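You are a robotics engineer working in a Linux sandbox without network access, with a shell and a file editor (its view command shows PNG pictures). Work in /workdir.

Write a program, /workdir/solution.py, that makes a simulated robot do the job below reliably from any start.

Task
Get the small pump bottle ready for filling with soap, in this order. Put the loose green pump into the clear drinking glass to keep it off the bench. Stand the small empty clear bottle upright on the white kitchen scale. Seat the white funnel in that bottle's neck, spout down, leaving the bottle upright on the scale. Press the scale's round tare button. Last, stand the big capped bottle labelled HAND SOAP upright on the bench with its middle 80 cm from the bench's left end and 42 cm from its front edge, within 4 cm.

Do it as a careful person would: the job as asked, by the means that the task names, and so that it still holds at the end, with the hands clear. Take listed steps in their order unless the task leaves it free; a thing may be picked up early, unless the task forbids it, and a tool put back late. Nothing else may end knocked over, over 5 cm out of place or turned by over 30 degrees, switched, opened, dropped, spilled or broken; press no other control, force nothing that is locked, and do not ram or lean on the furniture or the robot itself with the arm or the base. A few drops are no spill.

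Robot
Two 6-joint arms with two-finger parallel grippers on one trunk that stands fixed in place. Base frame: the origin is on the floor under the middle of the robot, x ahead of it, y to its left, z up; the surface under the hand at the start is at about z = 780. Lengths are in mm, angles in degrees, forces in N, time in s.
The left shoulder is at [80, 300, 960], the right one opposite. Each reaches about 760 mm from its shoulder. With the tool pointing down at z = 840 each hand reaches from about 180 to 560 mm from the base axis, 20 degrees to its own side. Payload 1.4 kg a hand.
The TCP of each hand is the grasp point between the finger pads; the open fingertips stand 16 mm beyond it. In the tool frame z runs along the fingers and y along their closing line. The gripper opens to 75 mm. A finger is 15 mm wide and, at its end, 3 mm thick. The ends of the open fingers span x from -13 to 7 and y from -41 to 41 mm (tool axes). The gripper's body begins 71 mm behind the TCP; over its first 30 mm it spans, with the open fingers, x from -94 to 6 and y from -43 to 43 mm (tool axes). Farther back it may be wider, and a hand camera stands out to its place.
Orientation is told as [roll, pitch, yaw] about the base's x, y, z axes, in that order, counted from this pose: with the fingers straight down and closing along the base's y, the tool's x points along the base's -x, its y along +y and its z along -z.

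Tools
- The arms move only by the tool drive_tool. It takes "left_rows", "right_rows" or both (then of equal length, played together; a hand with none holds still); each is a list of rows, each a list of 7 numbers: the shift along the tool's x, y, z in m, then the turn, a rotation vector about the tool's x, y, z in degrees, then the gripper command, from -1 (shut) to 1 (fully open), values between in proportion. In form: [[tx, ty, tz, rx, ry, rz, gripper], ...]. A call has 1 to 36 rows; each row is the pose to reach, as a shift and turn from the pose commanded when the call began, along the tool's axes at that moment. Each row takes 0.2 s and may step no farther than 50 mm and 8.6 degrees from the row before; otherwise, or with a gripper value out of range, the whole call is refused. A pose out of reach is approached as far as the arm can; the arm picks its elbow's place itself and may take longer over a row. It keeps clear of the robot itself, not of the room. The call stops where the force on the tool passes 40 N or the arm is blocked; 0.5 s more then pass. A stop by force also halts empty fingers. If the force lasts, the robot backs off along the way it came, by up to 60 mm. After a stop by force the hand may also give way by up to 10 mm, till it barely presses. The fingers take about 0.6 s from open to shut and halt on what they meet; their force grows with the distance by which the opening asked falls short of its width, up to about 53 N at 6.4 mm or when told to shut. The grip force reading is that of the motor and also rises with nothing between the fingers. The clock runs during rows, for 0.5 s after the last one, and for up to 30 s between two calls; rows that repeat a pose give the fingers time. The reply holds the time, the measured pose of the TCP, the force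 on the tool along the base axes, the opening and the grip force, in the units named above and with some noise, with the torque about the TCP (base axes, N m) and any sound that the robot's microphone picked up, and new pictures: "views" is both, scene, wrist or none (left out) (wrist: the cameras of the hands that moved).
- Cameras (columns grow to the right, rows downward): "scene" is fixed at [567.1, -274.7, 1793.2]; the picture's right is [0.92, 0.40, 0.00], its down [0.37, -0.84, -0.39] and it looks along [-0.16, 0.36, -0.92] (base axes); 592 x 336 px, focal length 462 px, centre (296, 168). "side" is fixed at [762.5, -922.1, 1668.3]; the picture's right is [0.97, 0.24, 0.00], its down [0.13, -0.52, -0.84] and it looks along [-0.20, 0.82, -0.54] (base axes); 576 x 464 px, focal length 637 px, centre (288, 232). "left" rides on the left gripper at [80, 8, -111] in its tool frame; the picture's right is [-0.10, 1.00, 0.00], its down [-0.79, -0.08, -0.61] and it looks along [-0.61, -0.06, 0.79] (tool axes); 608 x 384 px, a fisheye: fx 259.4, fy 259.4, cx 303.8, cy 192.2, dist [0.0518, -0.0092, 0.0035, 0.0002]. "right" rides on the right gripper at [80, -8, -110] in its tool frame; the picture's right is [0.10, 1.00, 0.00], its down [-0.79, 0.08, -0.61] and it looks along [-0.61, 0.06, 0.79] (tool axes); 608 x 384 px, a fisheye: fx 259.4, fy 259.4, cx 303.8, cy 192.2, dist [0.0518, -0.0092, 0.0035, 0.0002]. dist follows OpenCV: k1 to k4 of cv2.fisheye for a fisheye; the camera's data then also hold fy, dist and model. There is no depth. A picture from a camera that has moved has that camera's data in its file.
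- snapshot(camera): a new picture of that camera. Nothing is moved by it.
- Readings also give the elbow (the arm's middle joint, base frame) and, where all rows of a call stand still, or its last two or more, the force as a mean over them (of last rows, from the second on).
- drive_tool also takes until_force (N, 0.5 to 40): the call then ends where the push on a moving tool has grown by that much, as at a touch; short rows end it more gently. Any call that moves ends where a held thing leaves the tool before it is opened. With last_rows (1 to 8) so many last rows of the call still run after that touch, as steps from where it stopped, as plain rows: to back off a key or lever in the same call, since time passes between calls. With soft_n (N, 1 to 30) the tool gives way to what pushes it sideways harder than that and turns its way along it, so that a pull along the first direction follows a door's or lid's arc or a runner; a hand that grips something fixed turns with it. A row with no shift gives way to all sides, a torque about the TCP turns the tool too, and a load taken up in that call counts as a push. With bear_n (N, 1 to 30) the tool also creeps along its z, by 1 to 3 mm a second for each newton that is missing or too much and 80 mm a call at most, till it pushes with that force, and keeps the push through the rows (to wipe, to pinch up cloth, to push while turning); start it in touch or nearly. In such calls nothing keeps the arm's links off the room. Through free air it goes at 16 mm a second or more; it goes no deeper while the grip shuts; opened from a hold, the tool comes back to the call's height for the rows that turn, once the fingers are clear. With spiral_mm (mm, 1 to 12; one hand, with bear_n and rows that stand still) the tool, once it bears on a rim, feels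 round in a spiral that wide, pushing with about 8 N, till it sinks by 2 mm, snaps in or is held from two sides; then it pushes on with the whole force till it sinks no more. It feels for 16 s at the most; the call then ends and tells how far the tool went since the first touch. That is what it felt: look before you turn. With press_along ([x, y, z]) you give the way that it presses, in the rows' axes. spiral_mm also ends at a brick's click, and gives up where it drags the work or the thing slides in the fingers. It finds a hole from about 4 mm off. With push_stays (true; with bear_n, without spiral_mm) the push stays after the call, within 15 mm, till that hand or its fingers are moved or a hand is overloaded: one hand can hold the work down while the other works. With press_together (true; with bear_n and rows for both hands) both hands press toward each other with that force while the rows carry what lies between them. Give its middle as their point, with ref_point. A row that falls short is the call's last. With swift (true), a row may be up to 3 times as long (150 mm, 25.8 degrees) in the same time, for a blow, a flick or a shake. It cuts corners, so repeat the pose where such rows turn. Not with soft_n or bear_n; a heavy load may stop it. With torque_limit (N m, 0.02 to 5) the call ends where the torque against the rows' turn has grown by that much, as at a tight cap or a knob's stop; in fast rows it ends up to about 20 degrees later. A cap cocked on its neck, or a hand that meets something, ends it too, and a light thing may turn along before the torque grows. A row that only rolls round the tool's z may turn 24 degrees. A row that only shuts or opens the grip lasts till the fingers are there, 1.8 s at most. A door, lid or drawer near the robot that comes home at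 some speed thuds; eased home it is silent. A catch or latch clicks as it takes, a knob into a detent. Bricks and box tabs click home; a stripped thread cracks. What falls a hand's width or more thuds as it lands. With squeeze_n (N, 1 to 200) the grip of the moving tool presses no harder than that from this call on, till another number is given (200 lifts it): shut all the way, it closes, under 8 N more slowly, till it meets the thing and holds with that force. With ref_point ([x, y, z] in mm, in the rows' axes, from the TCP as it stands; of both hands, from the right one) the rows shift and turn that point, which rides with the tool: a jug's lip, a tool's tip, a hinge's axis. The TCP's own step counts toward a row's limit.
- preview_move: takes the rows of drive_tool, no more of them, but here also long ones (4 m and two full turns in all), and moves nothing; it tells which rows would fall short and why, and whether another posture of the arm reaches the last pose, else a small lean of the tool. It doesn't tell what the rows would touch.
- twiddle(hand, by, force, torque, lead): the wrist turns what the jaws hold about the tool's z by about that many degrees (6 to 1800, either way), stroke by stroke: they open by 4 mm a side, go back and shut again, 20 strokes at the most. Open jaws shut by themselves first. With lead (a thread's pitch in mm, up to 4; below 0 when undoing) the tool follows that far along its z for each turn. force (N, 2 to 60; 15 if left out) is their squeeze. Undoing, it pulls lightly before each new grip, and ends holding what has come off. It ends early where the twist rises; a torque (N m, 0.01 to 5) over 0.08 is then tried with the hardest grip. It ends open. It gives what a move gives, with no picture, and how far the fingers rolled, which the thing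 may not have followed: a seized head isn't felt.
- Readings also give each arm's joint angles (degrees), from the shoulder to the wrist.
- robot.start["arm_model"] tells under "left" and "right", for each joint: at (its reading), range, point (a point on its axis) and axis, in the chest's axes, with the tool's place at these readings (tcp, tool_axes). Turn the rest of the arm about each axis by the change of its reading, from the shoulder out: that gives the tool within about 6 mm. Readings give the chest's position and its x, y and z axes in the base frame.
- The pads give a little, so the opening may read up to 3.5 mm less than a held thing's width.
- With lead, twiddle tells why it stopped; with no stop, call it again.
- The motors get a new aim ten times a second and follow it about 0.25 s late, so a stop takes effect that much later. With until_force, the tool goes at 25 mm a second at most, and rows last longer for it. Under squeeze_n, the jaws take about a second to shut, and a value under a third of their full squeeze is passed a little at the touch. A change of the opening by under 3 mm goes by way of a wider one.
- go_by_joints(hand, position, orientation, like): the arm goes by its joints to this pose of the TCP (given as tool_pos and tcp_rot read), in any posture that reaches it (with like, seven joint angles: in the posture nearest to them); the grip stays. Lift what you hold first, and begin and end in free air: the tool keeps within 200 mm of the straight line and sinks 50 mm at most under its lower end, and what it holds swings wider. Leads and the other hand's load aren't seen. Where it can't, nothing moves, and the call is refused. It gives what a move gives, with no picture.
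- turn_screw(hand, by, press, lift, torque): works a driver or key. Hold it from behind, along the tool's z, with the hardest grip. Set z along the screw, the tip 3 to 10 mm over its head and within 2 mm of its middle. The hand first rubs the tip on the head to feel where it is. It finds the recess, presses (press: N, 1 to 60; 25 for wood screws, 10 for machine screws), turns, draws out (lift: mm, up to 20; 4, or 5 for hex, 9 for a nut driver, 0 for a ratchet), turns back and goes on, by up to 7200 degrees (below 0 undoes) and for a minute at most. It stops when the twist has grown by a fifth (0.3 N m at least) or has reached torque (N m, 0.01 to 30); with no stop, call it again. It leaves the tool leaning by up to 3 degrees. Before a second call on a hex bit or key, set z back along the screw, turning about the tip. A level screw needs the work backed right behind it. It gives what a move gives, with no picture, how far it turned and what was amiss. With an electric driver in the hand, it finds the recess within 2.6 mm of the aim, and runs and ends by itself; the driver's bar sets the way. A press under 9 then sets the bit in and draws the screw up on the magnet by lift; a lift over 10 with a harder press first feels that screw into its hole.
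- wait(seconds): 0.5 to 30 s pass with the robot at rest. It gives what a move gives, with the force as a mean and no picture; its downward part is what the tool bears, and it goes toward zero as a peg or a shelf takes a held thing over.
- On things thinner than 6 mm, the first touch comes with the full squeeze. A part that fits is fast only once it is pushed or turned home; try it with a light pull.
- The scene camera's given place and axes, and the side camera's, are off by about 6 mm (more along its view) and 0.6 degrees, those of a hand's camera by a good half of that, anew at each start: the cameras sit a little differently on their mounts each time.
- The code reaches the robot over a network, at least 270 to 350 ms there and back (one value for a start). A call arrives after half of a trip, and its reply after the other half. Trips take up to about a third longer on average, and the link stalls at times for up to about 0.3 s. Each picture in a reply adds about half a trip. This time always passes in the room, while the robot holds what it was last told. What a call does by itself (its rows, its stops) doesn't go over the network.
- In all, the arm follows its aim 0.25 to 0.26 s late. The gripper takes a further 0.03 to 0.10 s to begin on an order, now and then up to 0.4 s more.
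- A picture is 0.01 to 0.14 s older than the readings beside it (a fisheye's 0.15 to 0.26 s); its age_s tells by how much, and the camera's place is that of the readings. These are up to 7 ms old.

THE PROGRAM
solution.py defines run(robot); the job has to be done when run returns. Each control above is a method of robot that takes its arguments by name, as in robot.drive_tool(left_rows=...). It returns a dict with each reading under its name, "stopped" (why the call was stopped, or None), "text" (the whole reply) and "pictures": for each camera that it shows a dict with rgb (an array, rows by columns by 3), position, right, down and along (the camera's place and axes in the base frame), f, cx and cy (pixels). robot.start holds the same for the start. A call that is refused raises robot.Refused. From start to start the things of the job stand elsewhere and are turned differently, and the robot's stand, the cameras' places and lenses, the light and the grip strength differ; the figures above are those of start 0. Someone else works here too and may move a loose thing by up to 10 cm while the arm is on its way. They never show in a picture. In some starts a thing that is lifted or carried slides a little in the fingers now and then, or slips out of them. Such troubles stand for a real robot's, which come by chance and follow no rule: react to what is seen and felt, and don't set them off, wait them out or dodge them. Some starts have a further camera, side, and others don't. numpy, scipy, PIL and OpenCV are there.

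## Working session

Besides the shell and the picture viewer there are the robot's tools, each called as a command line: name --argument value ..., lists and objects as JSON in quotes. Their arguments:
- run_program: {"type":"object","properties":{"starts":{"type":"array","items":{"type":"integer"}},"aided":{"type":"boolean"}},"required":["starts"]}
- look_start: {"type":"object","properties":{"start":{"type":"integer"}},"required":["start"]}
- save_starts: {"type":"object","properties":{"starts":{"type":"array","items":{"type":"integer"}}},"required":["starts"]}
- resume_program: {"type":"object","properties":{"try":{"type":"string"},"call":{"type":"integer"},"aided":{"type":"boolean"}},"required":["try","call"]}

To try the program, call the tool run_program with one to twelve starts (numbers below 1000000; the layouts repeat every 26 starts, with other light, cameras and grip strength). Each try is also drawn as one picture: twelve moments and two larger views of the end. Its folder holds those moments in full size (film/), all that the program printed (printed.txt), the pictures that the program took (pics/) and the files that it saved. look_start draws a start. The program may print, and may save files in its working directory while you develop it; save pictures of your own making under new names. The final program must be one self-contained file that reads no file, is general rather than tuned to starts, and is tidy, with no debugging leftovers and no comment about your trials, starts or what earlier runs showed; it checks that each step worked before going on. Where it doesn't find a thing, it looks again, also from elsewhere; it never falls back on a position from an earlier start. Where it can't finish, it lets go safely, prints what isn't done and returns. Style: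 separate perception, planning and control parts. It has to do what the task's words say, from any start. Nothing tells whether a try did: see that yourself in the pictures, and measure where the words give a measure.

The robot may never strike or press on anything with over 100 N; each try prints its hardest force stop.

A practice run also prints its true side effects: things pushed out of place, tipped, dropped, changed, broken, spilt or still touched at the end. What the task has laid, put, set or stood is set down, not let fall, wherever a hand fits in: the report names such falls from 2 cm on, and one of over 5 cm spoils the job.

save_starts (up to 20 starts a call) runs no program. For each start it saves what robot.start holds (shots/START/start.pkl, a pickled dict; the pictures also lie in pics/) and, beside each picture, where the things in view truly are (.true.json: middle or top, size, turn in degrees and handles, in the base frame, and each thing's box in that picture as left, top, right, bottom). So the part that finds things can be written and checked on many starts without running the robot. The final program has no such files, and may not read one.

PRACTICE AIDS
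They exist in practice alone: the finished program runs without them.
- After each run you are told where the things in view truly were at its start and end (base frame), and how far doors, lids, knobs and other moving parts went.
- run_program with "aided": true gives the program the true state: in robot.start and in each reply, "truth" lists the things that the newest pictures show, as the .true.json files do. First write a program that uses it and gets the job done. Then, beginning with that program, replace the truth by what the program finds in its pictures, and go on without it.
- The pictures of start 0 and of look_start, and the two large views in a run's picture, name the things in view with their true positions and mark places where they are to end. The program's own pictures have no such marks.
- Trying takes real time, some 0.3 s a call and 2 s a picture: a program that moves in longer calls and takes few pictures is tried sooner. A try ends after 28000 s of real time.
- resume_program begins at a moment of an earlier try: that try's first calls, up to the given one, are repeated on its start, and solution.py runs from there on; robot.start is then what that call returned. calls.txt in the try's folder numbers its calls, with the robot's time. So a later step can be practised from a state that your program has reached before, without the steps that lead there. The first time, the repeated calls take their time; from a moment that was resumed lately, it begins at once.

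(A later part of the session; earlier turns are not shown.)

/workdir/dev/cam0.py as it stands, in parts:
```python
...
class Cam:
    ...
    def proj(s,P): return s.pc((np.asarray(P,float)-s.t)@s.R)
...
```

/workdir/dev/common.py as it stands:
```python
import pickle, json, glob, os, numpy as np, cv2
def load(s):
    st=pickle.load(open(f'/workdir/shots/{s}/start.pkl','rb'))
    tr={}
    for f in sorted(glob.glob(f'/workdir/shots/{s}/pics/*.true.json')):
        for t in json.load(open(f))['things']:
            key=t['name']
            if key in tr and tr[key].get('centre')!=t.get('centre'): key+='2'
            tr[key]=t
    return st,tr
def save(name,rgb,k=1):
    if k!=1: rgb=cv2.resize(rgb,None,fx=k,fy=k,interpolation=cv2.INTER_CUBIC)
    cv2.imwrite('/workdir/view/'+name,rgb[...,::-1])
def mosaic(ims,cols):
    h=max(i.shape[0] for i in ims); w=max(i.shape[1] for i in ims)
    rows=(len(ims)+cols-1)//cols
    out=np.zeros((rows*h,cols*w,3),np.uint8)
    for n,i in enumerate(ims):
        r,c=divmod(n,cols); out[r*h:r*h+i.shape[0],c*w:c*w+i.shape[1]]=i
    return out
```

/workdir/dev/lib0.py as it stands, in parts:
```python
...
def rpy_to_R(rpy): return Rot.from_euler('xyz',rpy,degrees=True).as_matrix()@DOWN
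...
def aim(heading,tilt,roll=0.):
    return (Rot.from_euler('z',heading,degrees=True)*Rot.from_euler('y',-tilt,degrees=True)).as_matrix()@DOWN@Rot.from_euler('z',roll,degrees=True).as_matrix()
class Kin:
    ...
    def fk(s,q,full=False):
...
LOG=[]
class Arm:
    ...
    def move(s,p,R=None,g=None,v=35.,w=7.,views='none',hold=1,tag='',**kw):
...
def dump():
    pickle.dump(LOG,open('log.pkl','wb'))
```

View /workdir/view/m1.png

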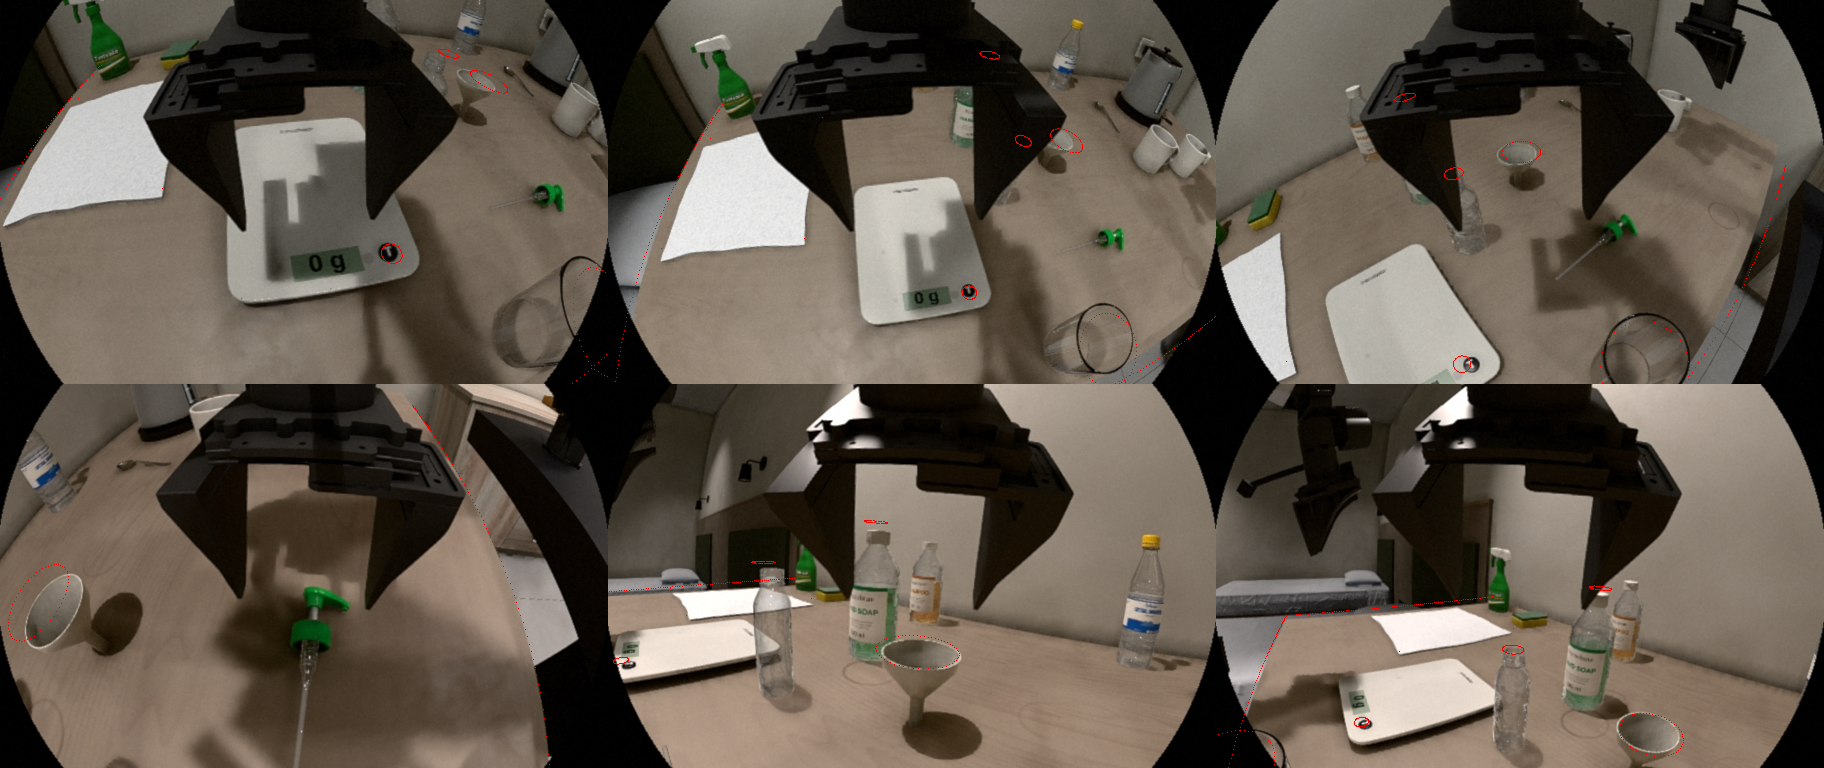

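View /workdir/view/a.png

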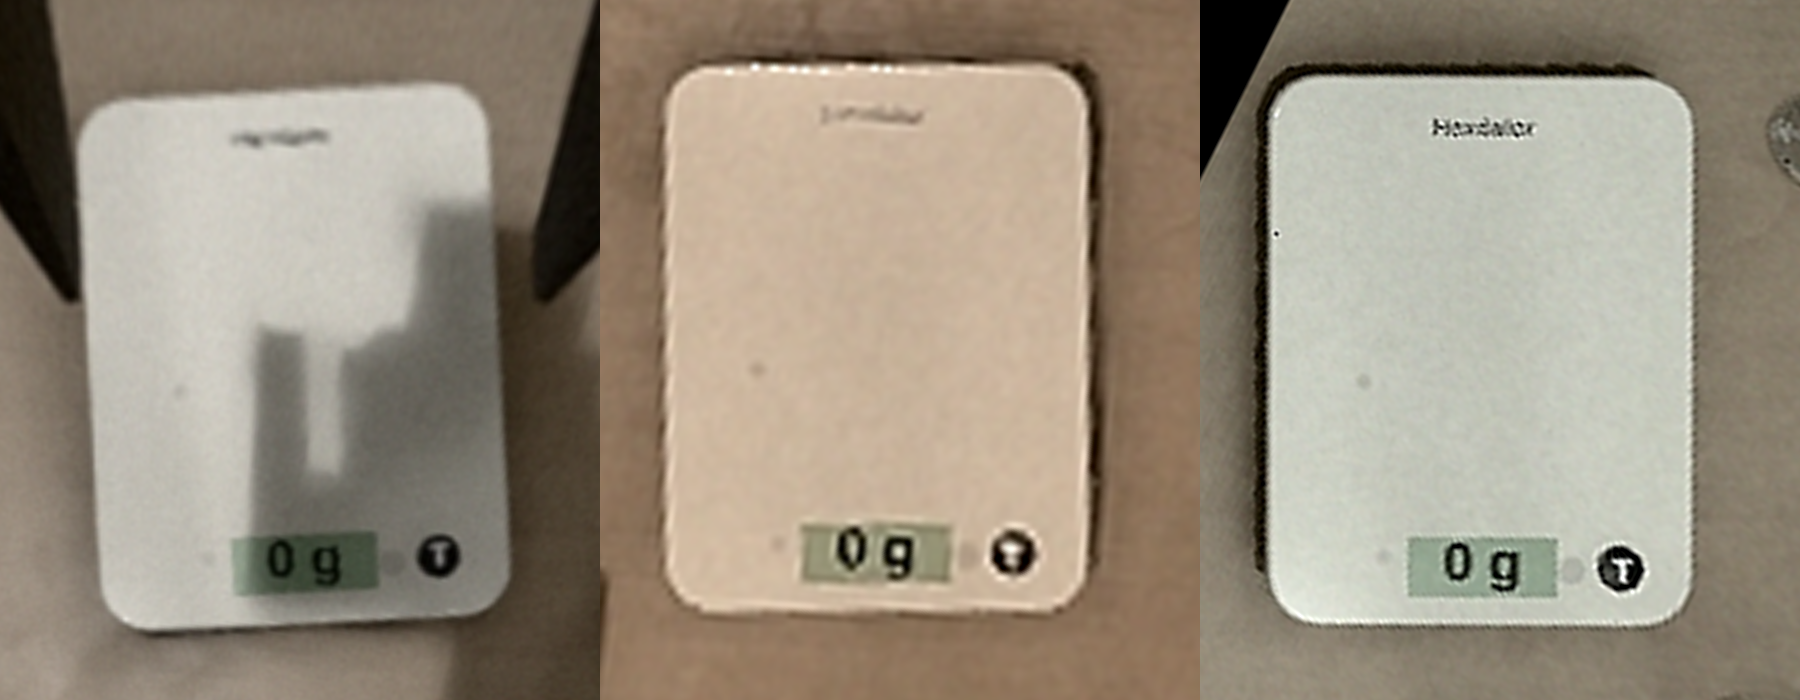

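View /workdir/view/m2.png

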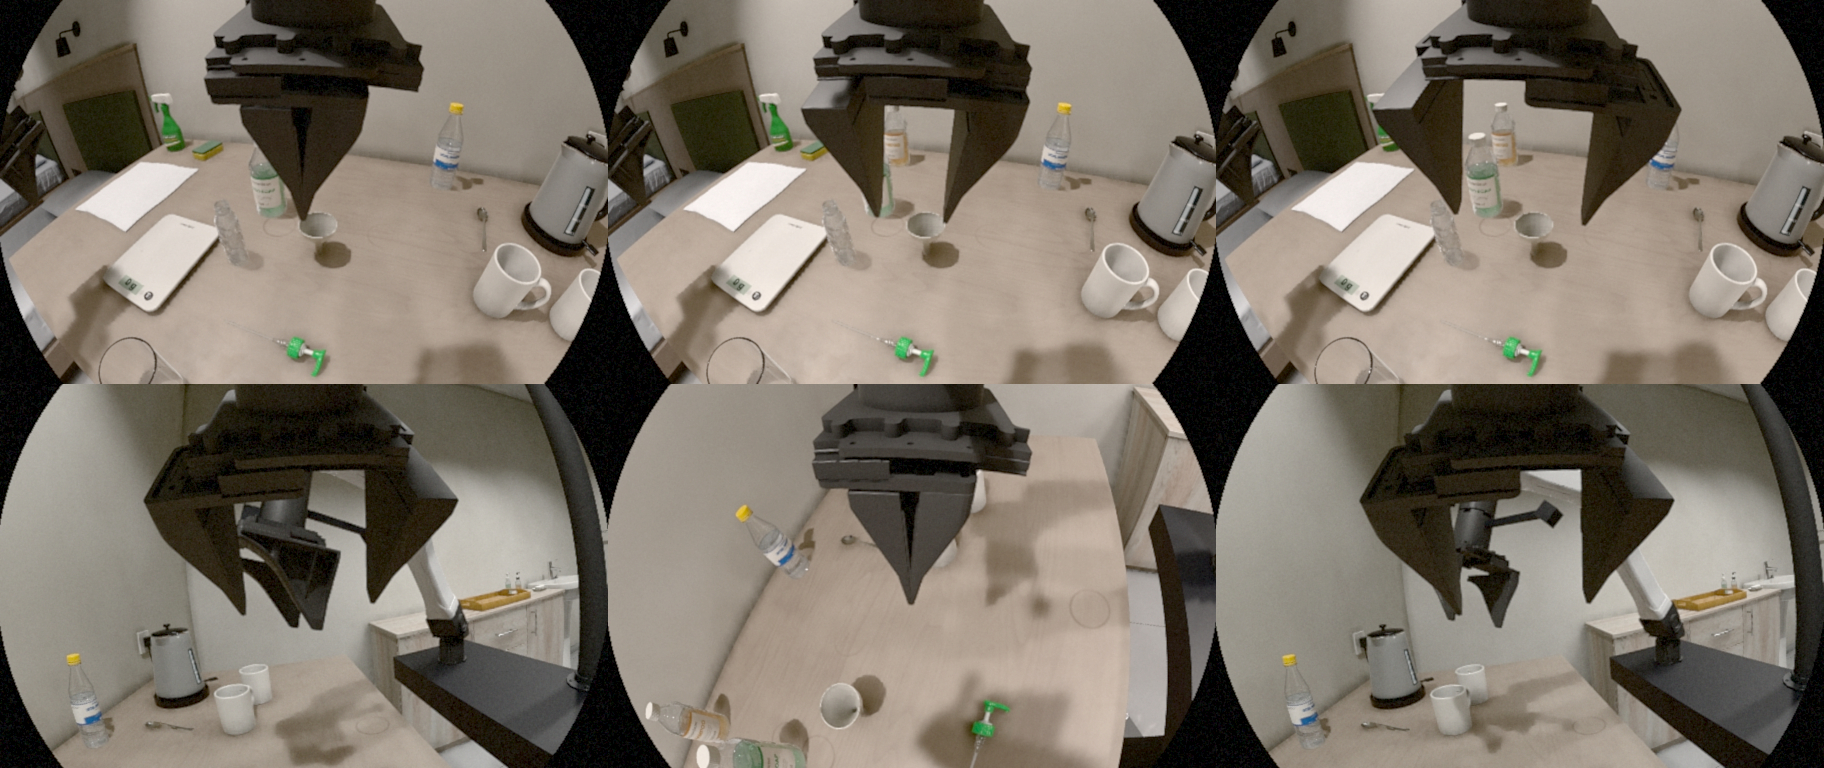

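```bash
cd /workdir/dev; cat >> lib0.py <<'E'
def ik(kin,p,R,q0):
    q=np.array(q0,float);idx=[0,1,3,4,5,6]
    for it in range(60):
        pp,RR,pts,axs=kin.fk(q,True)
        e=np.r_[p-pp,200*Rot.from_matrix(R@RR.T).as_rotvec()]
        if np.linalg.norm(e)<.05: break
        J=np.c_[np.cross(axs,pp-pts),200*axs].T
        dq=np.degrees(np.linalg.solve(J.T@J+25*np.eye(6),J.T@e))
        q[idx]+=dq*min(1,15/abs(dq).max())
    ok=np.linalg.norm(e)<.5 and all((q[idx]>kin.rng[idx,0]+3)&(q[idx]<kin.rng[idx,1]-3))
    return q,ok
def path_ok(kin,arm,p,R):
    q=arm.last[arm.side+'_joint angles'];rv=Rot.from_matrix(arm.R.T@R).as_rotvec()
    for f in np.linspace(0,1,9)[1:]:
        q,ok=ik(kin,arm.p+(p-arm.p)*f,arm.R@Rot.from_rotvec(rv*f).as_matrix(),q)
        if not ok: return False
    return True
E
cat > exp2.py <<'E'
def run(robot):
    np.set_printoptions(suppress=True)
    LOG.append(dict(tag='start',reply=robot.start))
    T={t['name']:t for t in robot.start['truth']}
    L,R=Arm(robot,'left'),Arm(robot,'right')
    for a,s in ((L,1),(R,-1)):
        a.move(a.p+[0,0,100]); a.move([330,500*s,1080],aim(35*s,30))
    sc=np.array(T['kitchen scale']['centre']); rng=np.random.default_rng(1)
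    for a,s,N in ((R,-1,22),(L,1,12)):
        kin=Kin(robot.start['arm_model'][a.side],np.array([0,0,960.]))
        n=0
        while n<N:
            tgt=sc+[rng.uniform(-30,80),rng.uniform(-170,0),0]
            az=np.degrees(np.arctan2(tgt[1]-300*s,tgt[0]-60))+rng.uniform(-40,40)
            tilt=rng.uniform(5,55);Rm=aim(az,tilt,rng.uniform(-15,15))
            z=rng.uniform(985,1060);cz=z+111*np.cos(np.radians(tilt))-80*np.sin(np.radians(tilt))
            back=(cz-790)*np.tan(np.radians(min(tilt+15,55)))
            cam=np.array([tgt[0]-back*np.cos(np.radians(az)),tgt[1]-back*np.sin(np.radians(az)),cz])
            p=cam-Rm@[80,0,-111]
            if cam[0]<200 or not path_ok(kin,a,p,Rm): continue
            a.move(p,Rm,views='wrist',hold=3);n+=1
            if n==8 and a is R:
                for d in ([0,15,0],[0,0,0],[0,0,15],[0,0,0],[15,0,0],[0,0,0]):
                    a.move(p+d,Rm,views='wrist',hold=3,tag='small')
        a.move(a.p+[0,0,30],aim(-20*s,45));a.move([330,500*s,1080],aim(35*s,30))
    dump()
E
cat lib0.py exp2.py > ../solution.py
```

```text
(no output)
```

run_program --starts '[3,8,13]' --aided true

```text
start 3: the program ran to its end; ended at 125 s after 48 calls; force stops 0; side effects: none; picture: runs/005_start3/film.png
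truly, at the start (base frame, mm): green pump middle [470.0, -85.0, 794.0], turned 0.0 degrees; tumbler middle [340.0, 75.0, 826.0], turned 145.0 degrees; clear bottle middle [583.0, 17.0, 844.0], turned 38.0 degrees; kitchen scale pan top [548.0, 180.0, 798.0], turned -90.0 degrees; small funnel middle [581.0, -218.0, 816.0], turned 18.0 degrees; kitchen scale tare button middle [444.0, 125.0, 799.0], slid to -0.0 (shut 0.0, open 2.0); soap refill bottle middle [731.0, 14.0, 868.0], turned 58.0 degrees; bench top [780.0, -100.0, 780.0], turned -90.0 degrees; green pump head middle [465.0, -170.0, 792.0], slid to -0.0 (shut 0.0, open 11.0); kitchen scale middle [530.0, 180.0, 789.0], turned -90.0 degrees; mug middle [620.0, -440.0, 827.0], turned -115.0 degrees; mug middle [600.0, -590.0, 827.0], turned -75.0 degrees; face cloth middle [701.0, 499.0, 783.0], its own corners [[538.0, 649.0, 783.0], [551.0, 347.0, 783.0], [855.0, 355.0, 783.0], [841.0, 657.0, 783.0]], 100% lying open; refill bottle cap middle [731.0, 14.0, 950.0], turned 58.0 degrees
truly, at the end (base frame, mm): green pump middle [470.0, -85.0, 794.0], turned 0.0 degrees; tumbler middle [340.0, 75.0, 826.0], turned 145.0 degrees; clear bottle middle [583.0, 17.0, 844.0], turned 38.0 degrees; kitchen scale pan top [548.0, 180.0, 798.0], turned -90.0 degrees; small funnel middle [581.0, -218.0, 816.0], turned 18.0 degrees; kitchen scale tare button middle [444.0, 125.0, 799.0], slid to -0.0 (shut 0.0, open 2.0); soap refill bottle middle [731.0, 14.0, 868.0], turned 58.0 degrees; bench top [780.0, -100.0, 780.0], turned -90.0 degrees; mug middle [600.0, -590.0, 827.0], turned -75.0 degrees; mug middle [620.0, -440.0, 827.0], turned -115.0 degrees
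truly, parts that move: kitchen scale tare button slides from 0 (shut) to 2 (open) mm: -0 at the start, -0 to -0 on the way, -0 at the end; green pump head slides from 0 (shut) to 11 (open) mm: -0 at the start, -0 to -0 on the way, -0 at the end
4, 1.4] w 75.0 0.0 None
 right t 66.4 cmd [ 350.9  -14.3 1030.9] err [ 1.5 -0.7 -1.9] [-0.2  0.3 -0.6] F [3.1, 2.0, 2.5] w 75.0 0.0 None
 right t 68.8 cmd [ 350.2 -129.  1055.7] err [-0.4  0.2 -5.4] [-0.3  0.6 -0.2] F [0.1, 1.1, -2.2] w 75.0 0.1 None
 right t 71.7 cmd [517.   -1.5 985.2] err [-1.7 -3.1  2. ] [-0.7 -0.3  0.2] F [-5.6, -2.5, -1.5] w 75.0 0.0 None
 right t 74.5 cmd [ 332.2   59.7 1004.5] err [-1.9 -0.7  1.4] [0.6 0.1 0.6] F [-2.4, -4.6, -1.5] w 75.0 0.0 None
 right t 77.3 cmd [ 430.6 -120.   987.5] err [-0.5 -1.6  0.7] [ 0.2 -0.6 -0.1] F [-3.9, -0.8, -2.6] w 75.0 0.1 None
 right t 79.7 cmd [389.1  -9.4 986.3] err [-0.3 -0.7 -2. ] [-0.5  0.6  0.4] F [2.7, 2.3, 0.7] w 75.0 0.0 None
 right t 81.5 cmd [ 389.1   -9.4 1016.3] err [-0.4 -2.  -0.5] [ 0.4 -0.4  0.3] F [-1.5, -3.4, -1.4] w 75.0 0.0 None
 right t 85.5 cmd [ 330. -500. 1080.] err [-0.6  1.8  0.8] [-0.3 -0.1 -0. ] F [-2.5, 3.2, -3.7] w 75.0 0.0 None
 left t 89.9 cmd [ 491.6  173.3 1009.8] err [-4.   2.6 -1.4] [0.2 0.8 0.5] F [-4.4, -0.2, -1.2] w 75.0 0.1 None
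 left t 92.5 cmd [384.9 185.6 991.1] err [ 3.5 -0.8  1.6] [ 0.  -0.3 -0.4] F [2.9, 0.3, 1.2] w 75.0 0.0 None
 left t 95.1 cmd [ 412.9  337.5 1053. ] err [-3.7  0.1 -1.7] [0.2 0.2 0.2] F [-2.9, -1.8, -3.1] w 75.0 0.1 None
 left t 98.2 cmd [397.3 276.6 996.1] err [ 0.7  0.5 -0.7] [-0.2  0.3 -0.2] F [2.8, 0.7, 0.9] w 75.0 0.1 None
 left t 100.6 cmd [ 370.6  159.  1028.1] err [-0.4 -0.2 -1.1] [-0.2 -0.2 -0.3] F [-1.6, 1.4, -2.9] w 75.0 0.1 None
 left t 103.2 cmd [ 389.9  165.3 1028.7] err [ 0.6 -0.2 -0.3] [0.3 0.4 0.4] F [1.6, -2.8, 1.9] w 75.0 0.2 None
 left t 106.6 cmd [ 418.2  112.7 1046.7] err [-0.4  1.5  2.3] [-0.3 -0.4 -0.4] F [-1.7, 2.1, -0.6] w 75.0 0.1 None
 left t 109.2 cmd [ 346.1   56.2 1031.2] err [ 0.3 -2.  -0.7] [ 0.1  0.6 -0.5] F [1.7, -2.6, 1.4] w 75.0 0.0 None
 left t 112.0 cmd [ 368.8  136.4 1025.6] err [-1.   0.4 -1.1] [ 0.1 -0.1  0.2] F [-3.1, 0.7, -2.4] w 75.0 0.1 None
 left t 114.3 cmd [ 373.1  253.  1007.8] err [0.5 0.9 1. ] [0.1 0.4 0.5] F [2.4, -1.0, 1.8] w 75.0 0.0 None
 left t 116.5 cmd [380.1 187.1 987.8] err [-2.2  1.4  0. ] [-0.3 -0.2 -0.3] F [-2.7, 2.0, -2.4] w 75.0 0.0 None
 left t 119.3 cmd [ 346.3    8.3 1033.4] err [-1.6  1.6  1.2] [ 0.   0.1 -0.5] F [-1.5, 4.6, -2.1] w 75.0 0.1 None
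 left t 120.9 cmd [ 346.3    8.3 1063.4] err [-1.3 -0.  -0.5] [0.5 0.3 0.3] F [-1.9, 0.5, -0.4] w 75.0 0.1 None
 left t 124.9 cmd [ 330.  500. 1080.] err [-1.7 -1.  -0.2] [0.3 0.2 0.1] F [-2.8, -4.3, -4.2] w 75.0 0.1 None

start 8: the program ran to its end; ended at 123 s after 48 calls; force stops 0; side effects: none; picture: runs/005_start8/film.png
truly, at the start (base frame, mm): green pump middle [520.0, -135.0, 794.0], turned 0.0 degrees; tumbler middle [400.0, -87.0, 826.0], turned 53.0 degrees; clear bottle middle [659.0, -27.0, 844.0], turned 68.0 degrees; kitchen scale pan top [598.0, 130.0, 798.0], turned -90.0 degrees; small funnel middle [717.0, -238.0, 816.0], turned 54.0 degrees; kitchen scale tare button middle [494.0, 75.0, 799.0], slid to -0.0 (shut 0.0, open 2.0); soap refill bottle middle [788.0, -32.0, 868.0], turned 6.0 degrees; bench top [830.0, -150.0, 780.0], turned -90.0 degrees; green pump head middle [515.0, -220.0, 792.0], slid to -0.0 (shut 0.0, open 11.0); kitchen scale middle [580.0, 130.0, 789.0], turned -90.0 degrees; mug middle [670.0, -490.0, 827.0], turned -115.0 degrees; face cloth middle [751.0, 449.0, 783.0], its own corners [[588.0, 599.0, 783.0], [601.0, 297.0, 783.0], [905.0, 305.0, 783.0], [891.0, 607.0, 783.0]], 100% lying open; mug middle [650.0, -640.0, 827.0], turned -75.0 degrees
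truly, at the end (base frame, mm): green pump middle [520.0, -135.0, 794.0], turned 0.0 degrees; tumbler middle [400.0, -87.0, 826.0], turned 53.0 degrees; clear bottle middle [659.0, -27.0, 844.0], turned 68.0 degrees; kitchen scale pan top [598.0, 130.0, 798.0], turned -90.0 degrees; small funnel middle [717.0, -238.0, 816.0], turned 54.0 degrees; kitchen scale tare button middle [494.0, 75.0, 799.0], slid to -0.0 (shut 0.0, open 2.0); soap refill bottle middle [788.0, -32.0, 868.0], turned 6.0 degrees; bench top [830.0, -150.0, 780.0], turned -90.0 degrees; mug middle [650.0, -640.0, 827.0], turned -75.0 degrees; mug middle [670.0, -490.0, 827.0], turned -115.0 degrees; green pump head middle [515.0, -220.0, 792.0], slid to -0.0 (shut 0.0, open 11.0)
truly, parts that move: kitchen scale tare button slides from 0 (shut) to 2 (open) mm: -0 at the start, -0 to -0 on the way, -0 at the end; green pump head slides from 0 (shut) to 11 (open) mm: -0 at the start, -0 to -0 on the way, -0 at the end
-3.0, -1.9, -2.3] w 75.0 0.0 None
 right t 65.7 cmd [ 381.5  -46.2 1030.9] err [2.4 0.7 0.6] [-0.2  0.6 -0.2] F [3.6, 2.3, 1.3] w 75.0 0.1 None
 right t 68.0 cmd [ 380.4 -158.9 1055.7] err [-2.1  1.1 -7.1] [-0.3  0.7 -0.1] F [-1.1, 0.5, -2.9] w 75.0 0.0 None
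 right t 70.9 cmd [361.8  35.  994.7] err [ 0.1 -1.1  0.2] [0.2 0.3 0.3] F [-2.4, -4.8, -2.4] w 75.0 0.0 None
 right t 73.1 cmd [ 342.3  -29.4 1056.8] err [-0.5 -0.4 -7.6] [-0.6  0.2  0.2] F [-0.6, -1.0, -2.7] w 75.0 0.1 None
 right t 76.0 cmd [553.  -42.1 985.2] err [-1.2 -4.2  3. ] [-0.3  0.  -0.6] F [-5.7, -2.3, -1.1] w 75.0 0.0 None
 right t 78.8 cmd [ 382.1   31.1 1004.5] err [-2.5  0.7  1.5] [ 0.4 -0.2  0.3] F [-3.4, -6.1, -3.3] w 75.0 0.0 None
 right t 80.5 cmd [ 382.1   31.1 1034.5] err [-1.7  1.4 -4.3] [-0.7  0.2 -0.3] F [0.9, 3.0, 0.4] w 75.0 0.1 None
 right t 84.8 cmd [ 330. -500. 1080.] err [0.1 1.1 1.4] [-0.4 -0.1 -0.2] F [-2.9, 2.3, -3.3] w 75.0 0.0 None
 left t 89.2 cmd [406.9  10.9 987.5] err [-4.8  1.4  0.3] [-0.2  0.4  0.1] F [-3.4, 3.3, -2.3] w 75.0 0.1 None
 left t 91.5 cmd [438.5 119.5 986.3] err [-1.4 -0.1 -1.8] [0.3 0.6 0.4] F [2.2, -1.9, 1.5] w 75.0 0.0 None
 left t 94.3 cmd [ 546.5  126.4 1009.8] err [-1.8 -1.6  1.3] [-0.  -0.3  0.4] F [-5.1, -0.2, -1.8] w 75.0 0.0 None
 left t 96.8 cmd [439.4 140.6 991.1] err [ 1.1 -0.  -0.3] [ 0.   0.1 -0.2] F [3.2, -0.9, 1.4] w 75.0 0.0 None
 left t 99.4 cmd [ 474.1  295.  1053. ] err [-1.4  0.4  1.4] [0.5 0.  0.4] F [-4.7, -2.6, -1.8] w 75.0 0.1 None
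 left t 102.4 cmd [454.1 237.1 996.1] err [ 0.4  1.  -1.3] [ 0.2  0.4 -0.4] F [4.1, 0.6, 1.3] w 75.0 0.1 None
 left t 104.7 cmd [ 423.4  116.4 1028.1] err [-2.3  2.   0.6] [-0.3 -0.2 -0.2] F [-3.4, 2.1, -2.5] w 75.0 0.1 None
 left t 107.3 cmd [ 444.2  121.8 1028.7] err [ 0.2 -0.8 -1.5] [0.3 0.7 0.2] F [3.3, -2.3, 0.8] w 75.0 0.2 None
 left t 110.3 cmd [ 397.    13.9 1031.2] err [-0.1  1.4  1.7] [-0.2 -0.1 -0.5] F [-1.7, 2.6, -2.0] w 75.0 0.1 None
 left t 113.0 cmd [ 421.8   91.6 1025.6] err [0.  0.3 0.9] [-0.1 -0.6  0.3] F [-2.9, 2.0, -2.2] w 75.0 0.0 None
 left t 115.3 cmd [ 429.6  211.3 1007.8] err [2.4 0.4 0. ] [0.4 0.3 0.5] F [2.6, 0.5, 2.3] w 75.0 0.1 None
 left t 117.5 cmd [434.4 143.1 987.8] err [-0.7  0.9  0.8] [ 0.  -0.3 -0.1] F [-2.6, 1.7, -2.3] w 75.0 0.0 None
 left t 119.2 cmd [ 434.4  143.1 1017.8] err [ 0.7 -0.4 -1.5] [-0.1  0.4 -0.3] F [3.9, -0.9, 1.5] w 75.0 0.1 None
 left t 122.4 cmd [ 330.  500. 1080.] err [ 0.8 -4.5 -2.2] [-0.  -0.1  0.1] F [-3.8, -5.0, -4.9] w 75.0 0.1 None

start 13: the program ran to its end; ended at 124 s after 48 calls; force stops 0; side effects: none; picture: runs/005_start13/film.png
truly, at the start (base frame, mm): green pump middle [470.0, -135.0, 794.0], turned 0.0 degrees; tumbler middle [340.0, -82.0, 826.0], turned -37.0 degrees; clear bottle middle [584.0, -18.0, 844.0], turned 101.0 degrees; kitchen scale pan top [548.0, 130.0, 798.0], turned -90.0 degrees; small funnel middle [671.0, -251.0, 816.0], turned -128.0 degrees; kitchen scale tare button middle [444.0, 75.0, 799.0], slid to -0.0 (shut 0.0, open 2.0); soap refill bottle middle [735.0, -33.0, 868.0], turned 12.0 degrees; bench top [780.0, -150.0, 780.0], turned -90.0 degrees; green pump head middle [465.0, -220.0, 792.0], slid to -0.0 (shut 0.0, open 11.0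); kitchen scale middle [530.0, 130.0, 789.0], turned -90.0 degrees; mug middle [620.0, -490.0, 827.0], turned -115.0 degrees; face cloth middle [701.0, 449.0, 783.0], its own corners [[538.0, 599.0, 783.0], [551.0, 297.0, 783.0], [855.0, 305.0, 783.0], [841.0, 607.0, 783.0]], 100% lying open; mug middle [600.0, -640.0, 827.0], turned -75.0 degrees; refill bottle cap middle [735.0, -33.0, 950.0], turned 12.0 degrees
truly, at the end (base frame, mm): green pump middle [470.0, -135.0, 794.0], turned 0.0 degrees; tumbler middle [340.0, -82.0, 826.0], turned -37.0 degrees; clear bottle middle [584.0, -18.0, 844.0], turned 101.0 degrees; kitchen scale pan top [548.0, 130.0, 798.0], turned -90.0 degrees; small funnel middle [671.0, -251.0, 816.0], turned -128.0 degrees; kitchen scale tare button middle [444.0, 75.0, 799.0], slid to -0.0 (shut 0.0, open 2.0); soap refill bottle middle [735.0, -33.0, 868.0], turned 12.0 degrees; bench top [780.0, -150.0, 780.0], turned -90.0 degrees; mug middle [620.0, -490.0, 827.0], turned -115.0 degrees; mug middle [600.0, -640.0, 827.0], turned -75.0 degrees; green pump head middle [465.0, -220.0, 792.0], slid to -0.0 (shut 0.0, open 11.0)
truly, parts that move: kitchen scale tare button slides from 0 (shut) to 2 (open) mm: -0 at the start, -0 to -0 on the way, -0 at the end; green pump head slides from 0 (shut) to 11 (open) mm: -0 at the start, -0 to -0 on the way, -0 at the end
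5.0 0.1 None
 right t 66.8 cmd [ 415.2  -95.5 1030. ] err [ 3.9  1.8 -2.9] [-0.1  0.5  0.2] F [2.0, 1.8, -0.6] w 75.0 0.1 None
 right t 69.3 cmd [ 340.7  -55.2 1030.9] err [ 2.9 -1.3 -1.5] [-0.1  0.3 -0.6] F [2.4, 1.6, 1.9] w 75.0 0.2 None
 right t 71.7 cmd [ 337.9 -167.  1055.7] err [ 3.2 -3.2 -7.7] [-0.2  0.9 -0.3] F [-0.6, 0.4, -2.2] w 75.0 0.0 None
 right t 74.7 cmd [508.7 -46.2 985.2] err [-1.3 -8.1  2. ] [-0.5 -0.2 -0.1] F [-3.8, -2.7, -0.6] w 75.0 0.1 None
 right t 77.5 cmd [ 331.9   22.3 1004.5] err [-2.6 -1.4  2.4] [ 0.4 -0.2  0.3] F [-2.2, -3.5, -0.9] w 75.0 0.2 None
 right t 80.3 cmd [ 419.9 -162.   987.5] err [-1.4 -0.2 -2.1] [-0.1 -0.3 -0.6] F [-1.4, 0.1, -0.1] w 75.0 0.1 None
 right t 82.5 cmd [ 419.9 -162.  1017.5] err [ 0.7 -1.7 -2.2] [-0.4  0.5  0.1] F [3.4, 1.3, 1.1] w 75.0 0.1 None
 right t 85.8 cmd [ 330. -500. 1080.] err [-0.8  0.5  3.2] [-0.1 -0.1 -0.1] F [-2.8, 2.2, -3.8] w 75.0 0.1 None
 left t 89.4 cmd [499.1 170.9 990.1] err [-2.   1.8  3. ] [ 0.1 -0.5  0.4] F [-8.5, 1.9, -3.1] w 75.0 0.0 None
 left t 91.8 cmd [392.5 125.2 986.3] err [ 2.5  0.5 -3.6] [ 0.2  0.5 -0.2] F [3.1, -0.5, 0.7] w 75.0 0.0 None
 left t 94.6 cmd [ 502.7  130.  1009.8] err [-1.8 -0.7  1. ] [-0.2 -0.6  0.3] F [-6.2, 0.0, -2.2] w 75.0 0.0 None
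 left t 97.3 cmd [394.7 146.1 991.1] err [ 0.8  0.8 -3.2] [ 0.1  0.5 -0.2] F [3.2, -0.7, 0.8] w 75.0 0.0 None
 left t 99.9 cmd [ 432.1  299.9 1053. ] err [-1.5  3.2  1. ] [ 0.2 -0.2  0.3] F [-4.1, -2.5, -3.8] w 75.0 0.0 None
 left t 102.9 cmd [407.5 241.8 996.1] err [ 0.6 -1.1 -0.7] [-0.3  0.3 -0.3] F [3.0, 1.1, 1.8] w 75.0 0.1 None
 left t 105.3 cmd [ 376.   122.7 1028.1] err [-1.2 -0.5 -0.2] [-0.3 -0.4 -0.3] F [-2.9, 2.3, -2.9] w 75.0 0.0 None
 left t 108.0 cmd [ 399.1  128.6 1028.7] err [ 0.1 -0.8 -1.7] [0.3 0.6 0.3] F [3.5, -1.7, 2.0] w 75.0 0.0 None
 left t 111.0 cmd [ 348.5   23.2 1031.2] err [-1.7  2.7  0.7] [-0.1 -0.3 -0.2] F [-1.6, 3.9, -1.9] w 75.0 0.0 None
 left t 113.9 cmd [ 376.1   98.3 1025.6] err [-0.7  0.3  1.4] [-0.4 -0.4  0.3] F [-3.1, 1.3, -2.5] w 75.0 0.1 None
 left t 116.3 cmd [ 384.1  216.6 1007.8] err [ 2.4 -1.6 -0.6] [0.2 0.8 0.5] F [3.7, -0.2, 1.3] w 75.0 0.0 None
 left t 118.6 cmd [388.9 148.8 987.8] err [-1.1 -1.7  0.8] [-0.2 -0.7  0. ] F [-3.1, 1.6, -1.9] w 75.0 0.1 None
 left t 120.6 cmd [ 388.9  148.8 1017.8] err [ 1.2 -0.4 -1.5] [ 0.3  0.5 -0.1] F [3.2, -0.1, 2.1] w 75.0 0.1 None
 left t 123.8 cmd [ 330.  500. 1080.] err [-0.8 -2.   0.1] [ 0.2 -0.4 -0.3] F [-3.6, -2.5, -4.7] w 75.0 0.1 None
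```

```bash
cd /workdir/runs; ls; cut -c1-150 005*/printed.txt | head -36
```

```text
003_start25
004_start0
005_start13
005_start3
005_start8
 left t 1.5 cmd [399.7 302.4 986.8] err [-1.2  2.7 -5.1] [-0.   0.4  0.1] F [-2.0, -0.3, -1.7] w 75.0 0.1 None
 left t 3.9 cmd [ 330.  500. 1080.] err [-0.6 -0.1 -4.5] [-0.6  0.9 -0.1] F [3.7, 2.7, 2.9] w 75.0 0.1 None
 right t 5.6 cmd [ 397.7 -300.5  984.6] err [ 0.5 -1.  -5.7] [-0.   0.6 -0.1] F [0.8, 0.5, -1.5] w 75.0 0.1 None
 right t 8.0 cmd [ 330. -500. 1080.] err [-0.9 -1.9 -3.4] [ 0.4  1.  -0.1] F [1.7, -0.9, 1.1] w 75.0 0.1 None
 right t 12.8 cmd [ 365.4   89.5 1016.4] err [-0.4 -1.4  3.8] [0.6 0.2 0.1] F [-1.6, -2.4, -0.3] w 75.0 0.1 None
 right t 15.5 cmd [ 399.4   50.2 1014.6] err [-0.7  0.4  3.9] [ 0.7 -0.5 -0.3] F [-3.3, -3.4, -2.3] w 75.0 0.2 None
 right t 18.7 cmd [ 344.9 -199.6 1053.7] err [2.3 1.8 0.9] [ 0.1 -0.4 -0.6] F [2.2, 1.3, 1.3] w 75.0 0.1 None
 right t 21.2 cmd [ 467.5 -154.6 1041.5] err [-0.3 -1.2  1.7] [ 0.1 -0.3 -0.7] F [-5.1, -0.4, -3.5] w 75.0 0.0 None
 right t 23.6 cmd [ 357.5 -111.8 1044.4] err [-1.4 -1.  -3.8] [-0.1  0.4  0.1] F [4.0, 0.7, 1.7] w 75.0 0.2 None
 right t 26.0 cmd [ 424.2 -218.7 1019.2] err [-1.  -1.5 -0.6] [-0.3 -0.2 -0.3] F [-5.1, 1.2, -1.9] w 75.0 0.1 None
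 right t 28.1 cmd [ 371.7 -193.6 1005.3] err [ 1.6  1.8 -0. ] [0.  0.2 0.4] F [3.2, 0.5, 1.7] w 75.0 0.0 None
 right t 30.9 cmd [ 420.7 -100.6 1020.1] err [-3.5 -4.3 -0.6] [-0.2  0.5 -0.6] F [-3.2, -1.2, -2.3] w 75.0 0.0 None
small right t 32.8 cmd [ 420.7  -85.6 1020.1] err [-4.3 -2.8  0. ] [-0.1  0.3  0.2] F [-2.7, -1.5, -1.8] w 75.0 0.1 None
small right t 34.6 cmd [ 420.7 -100.6 1020.1] err [-0.2  0.6 -0.3] [-0.2  0.3 -0.3] F [1.4, 0.4, -0.6] w 75.0 0.0 None
small right t 36.4 cmd [ 420.7 -100.6 1035.1] err [-1.8 -0.4 -5.6] [-0.4  0.8 -0.3] F [0.5, 0.8, -2.2] w 75.0 0.1 None
small right t 38.2 cmd [ 420.7 -100.6 1020.1] err [0.4 0.  1.8] [-0.1  0.1 -0.3] F [1.3, 1.1, 1.6] w 75.0 0.1 None
small right t 40.0 cmd [ 435.7 -100.6 1020.1] err [-3.3 -1.3  0.7] [-0.1 -0.1 -0.4] F [-3.5, 0.2, -2.4] w 75.0 0.0 None
small right t 41.8 cmd [ 420.7 -100.6 1020.1] err [ 0.7 -2.1  0.4] [-0.1  0.1 -0. ] F [3.1, -0.2, 1.7] w 75.0 0.0 None
 right t 45.4 cmd [ 450.7  -68.1 1019.1] err [ 0.6 -1.2  2. ] [ 0.4 -0.4  0.4] F [-4.1, -3.4, -3.6] w 75.0 0.0 None
 right t 47.5 cmd [ 402.3  -28.4 1028.1] err [-1.4 -2.2  0.2] [ 0.5 -0.4  0.3] F [-2.6, -3.4, -3.1] w 75.0 0.0 None
 right t 50.5 cmd [ 465.3 -150.9 1053.8] err [ 1.3 -0.7 -4.4] [-0.2  0.5 -0.4] F [-1.2, 0.1, -1.6] w 75.0 0.1 None
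 right t 53.3 cmd [373.8  18.7 996.2] err [ 1.2 -3.6 -3.3] [-0.2  0.3  0.4] F [0.4, -1.2, -0.3] w 75.0 0.1 None
 right t 55.3 cmd [ 364.5  -18.6 1038.9] err [ 4.4  0.2 -2.4] [ 0.6  0.2 -0.2] F [1.8, 2.1, 0.3] w 75.0 0.2 None
 right t 58.4 cmd [ 393.3   33.9 1005.2] err [-0.2 -2.   3.8] [ 0.1 -0.6  0.4] F [-4.2, -5.3, -2.8] w 75.0 0.0 None
 right t 61.4 cmd [ 391.9   23.9 1005.8] err [ 1.7 -1.1 -4.3] [ 0.   0.7 -0.3] F [2.4, 2.3, 1.6] w 75.0 0.1 None
 right t 64.4 cmd [ 502.4 -183.8 1031.7] err [-0.5 -3.1  1.8] [ 0.  -0.4 -0.5] F [-6.0, 0.6, -3.2] w 75.0 0.1 None
 right t 66.8 cmd [ 415.2  -95.5 1030. ] err [ 3.9  1.8 -2.9] [-0.1  0.5  0.2] F [2.0, 1.8, -0.6] w 75.0 0.1 None
 right t 69.3 cmd [ 340.7  -55.2 1030.9] err [ 2.9 -1.3 -1.5] [-0.1  0.3 -0.6] F [2.4, 1.6, 1.9] w 75.0 0.2 None
 right t 71.7 cmd [ 337.9 -167.  1055.7] err [ 3.2 -3.2 -7.7] [-0.2  0.9 -0.3] F [-0.6, 0.4, -2.2] w 75.0 0.0 None
 right t 74.7 cmd [508.7 -46.2 985.2] err [-1.3 -8.1  2. ] [-0.5 -0.2 -0.1] F [-3.8, -2.7, -0.6] w 75.0 0.1 None
 right t 77.5 cmd [ 331.9   22.3 1004.5] err [-2.6 -1.4  2.4] [ 0.4 -0.2  0.3] F [-2.2, -3.5, -0.9] w 75.0 0.2 None
 right t 80.3 cmd [ 419.9 -162.   987.5] err [-1.4 -0.2 -2.1] [-0.1 -0.3 -0.6] F [-1.4, 0.1, -0.1] w 75.0 0.1 None
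 right t 82.5 cmd [ 419.9 -162.  1017.5] err [ 0.7 -1.7 -2.2] [-0.4  0.5  0.1] F [3.4, 1.3, 1.1] w 75.0 0.1 None
 right t 85.8 cmd [ 330. -500. 1080.] err [-0.8  0.5  3.2] [-0.1 -0.1 -0.1] F [-2.8, 2.2, -3.8] w 75.0 0.1 None
 left t 89.4 cmd [499.1 170.9 990.1] err [-2.   1.8  3. ] [ 0.1 -0.5  0.4] F [-8.5, 1.9, -3.1] w 75.0 0.0 None
 left t 91.8 cmd [392.5 125.2 986.3] err [ 2.5  0.5 -3.6] [ 0.2  0.5 -0.2] F [3.1, -0.5, 0.7] w 75.0 0.0 None
```

```bash
cd /workdir/dev; cat > t1.py <<'E'
from common import *
from cam0 import *
from lib0 import *
np.set_printoptions(suppress=True,precision=1,linewidth=200)
ims=[]
for run in ['005_start3','005_start8','005_start13']:
  L=pickle.load(open(f'/workdir/runs/{run}/log.pkl','rb'))
  for side in ('right','left'):
    ps=[(e['reply'],e['reply']['pictures'][side]) for e in L if side in e['reply'].get('pictures',{})]
    im=np.median([p['rgb'] for r,p in ps],0).astype(np.uint8)
    r,p=ps[3];c=Cam(p);R=rpy_to_R(r[side+'_tcp_rot']);t=np.array(r[side+'_tool_pos'])
    print(side,R.T@(c.t-t),(R.T@c.R).T.round(3).tolist())
    c.t=R.T@(c.t-t);c.R=R.T@c.R
    im=(255*(im/255.)**.5).astype(np.uint8)
    for s in (1,-1):
        for P in ([0,37.5*s,0],[0,37.5*s,16],[6,37.5*s,-55],[6,62*s,-55],[6,37.5*s,-71],[-94,37.5*s,-71],[0,0,0]):
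            u=c.proj(P);cv2.circle(im,tuple(np.round(u).astype(int)),1,(255,0,0),-1)
    ims.append(im[::-1,::-1][0:260,130:490])
save('m1.png',mosaic([ims[i] for i in (0,2,4,1,3,5)],3),1.7)
E
python3 t1.py
```

```text
right [  80.1   -7.2 -111.3] [[0.096, 0.995, 0.001], [-0.787, 0.077, -0.612], [-0.609, 0.058, 0.791]]
left [  82.     8.1 -110.2] [[-0.098, 0.995, 0.001], [-0.787, -0.077, -0.612], [-0.609, -0.061, 0.791]]
right [  79.6   -7.8 -110.5] [[0.099, 0.995, -0.001], [-0.787, 0.077, -0.612], [-0.609, 0.061, 0.791]]
left [  82.7    8.7 -109.3] [[-0.097, 0.995, -0.001], [-0.787, -0.077, -0.612], [-0.609, -0.058, 0.791]]
right [  81.    -7.8 -111.5] [[0.096, 0.995, 0.002], [-0.787, 0.077, -0.612], [-0.61, 0.057, 0.791]]
left [  81.9    6.7 -110.3] [[-0.099, 0.995, 0.001], [-0.787, -0.078, -0.612], [-0.609, -0.061, 0.791]]
```

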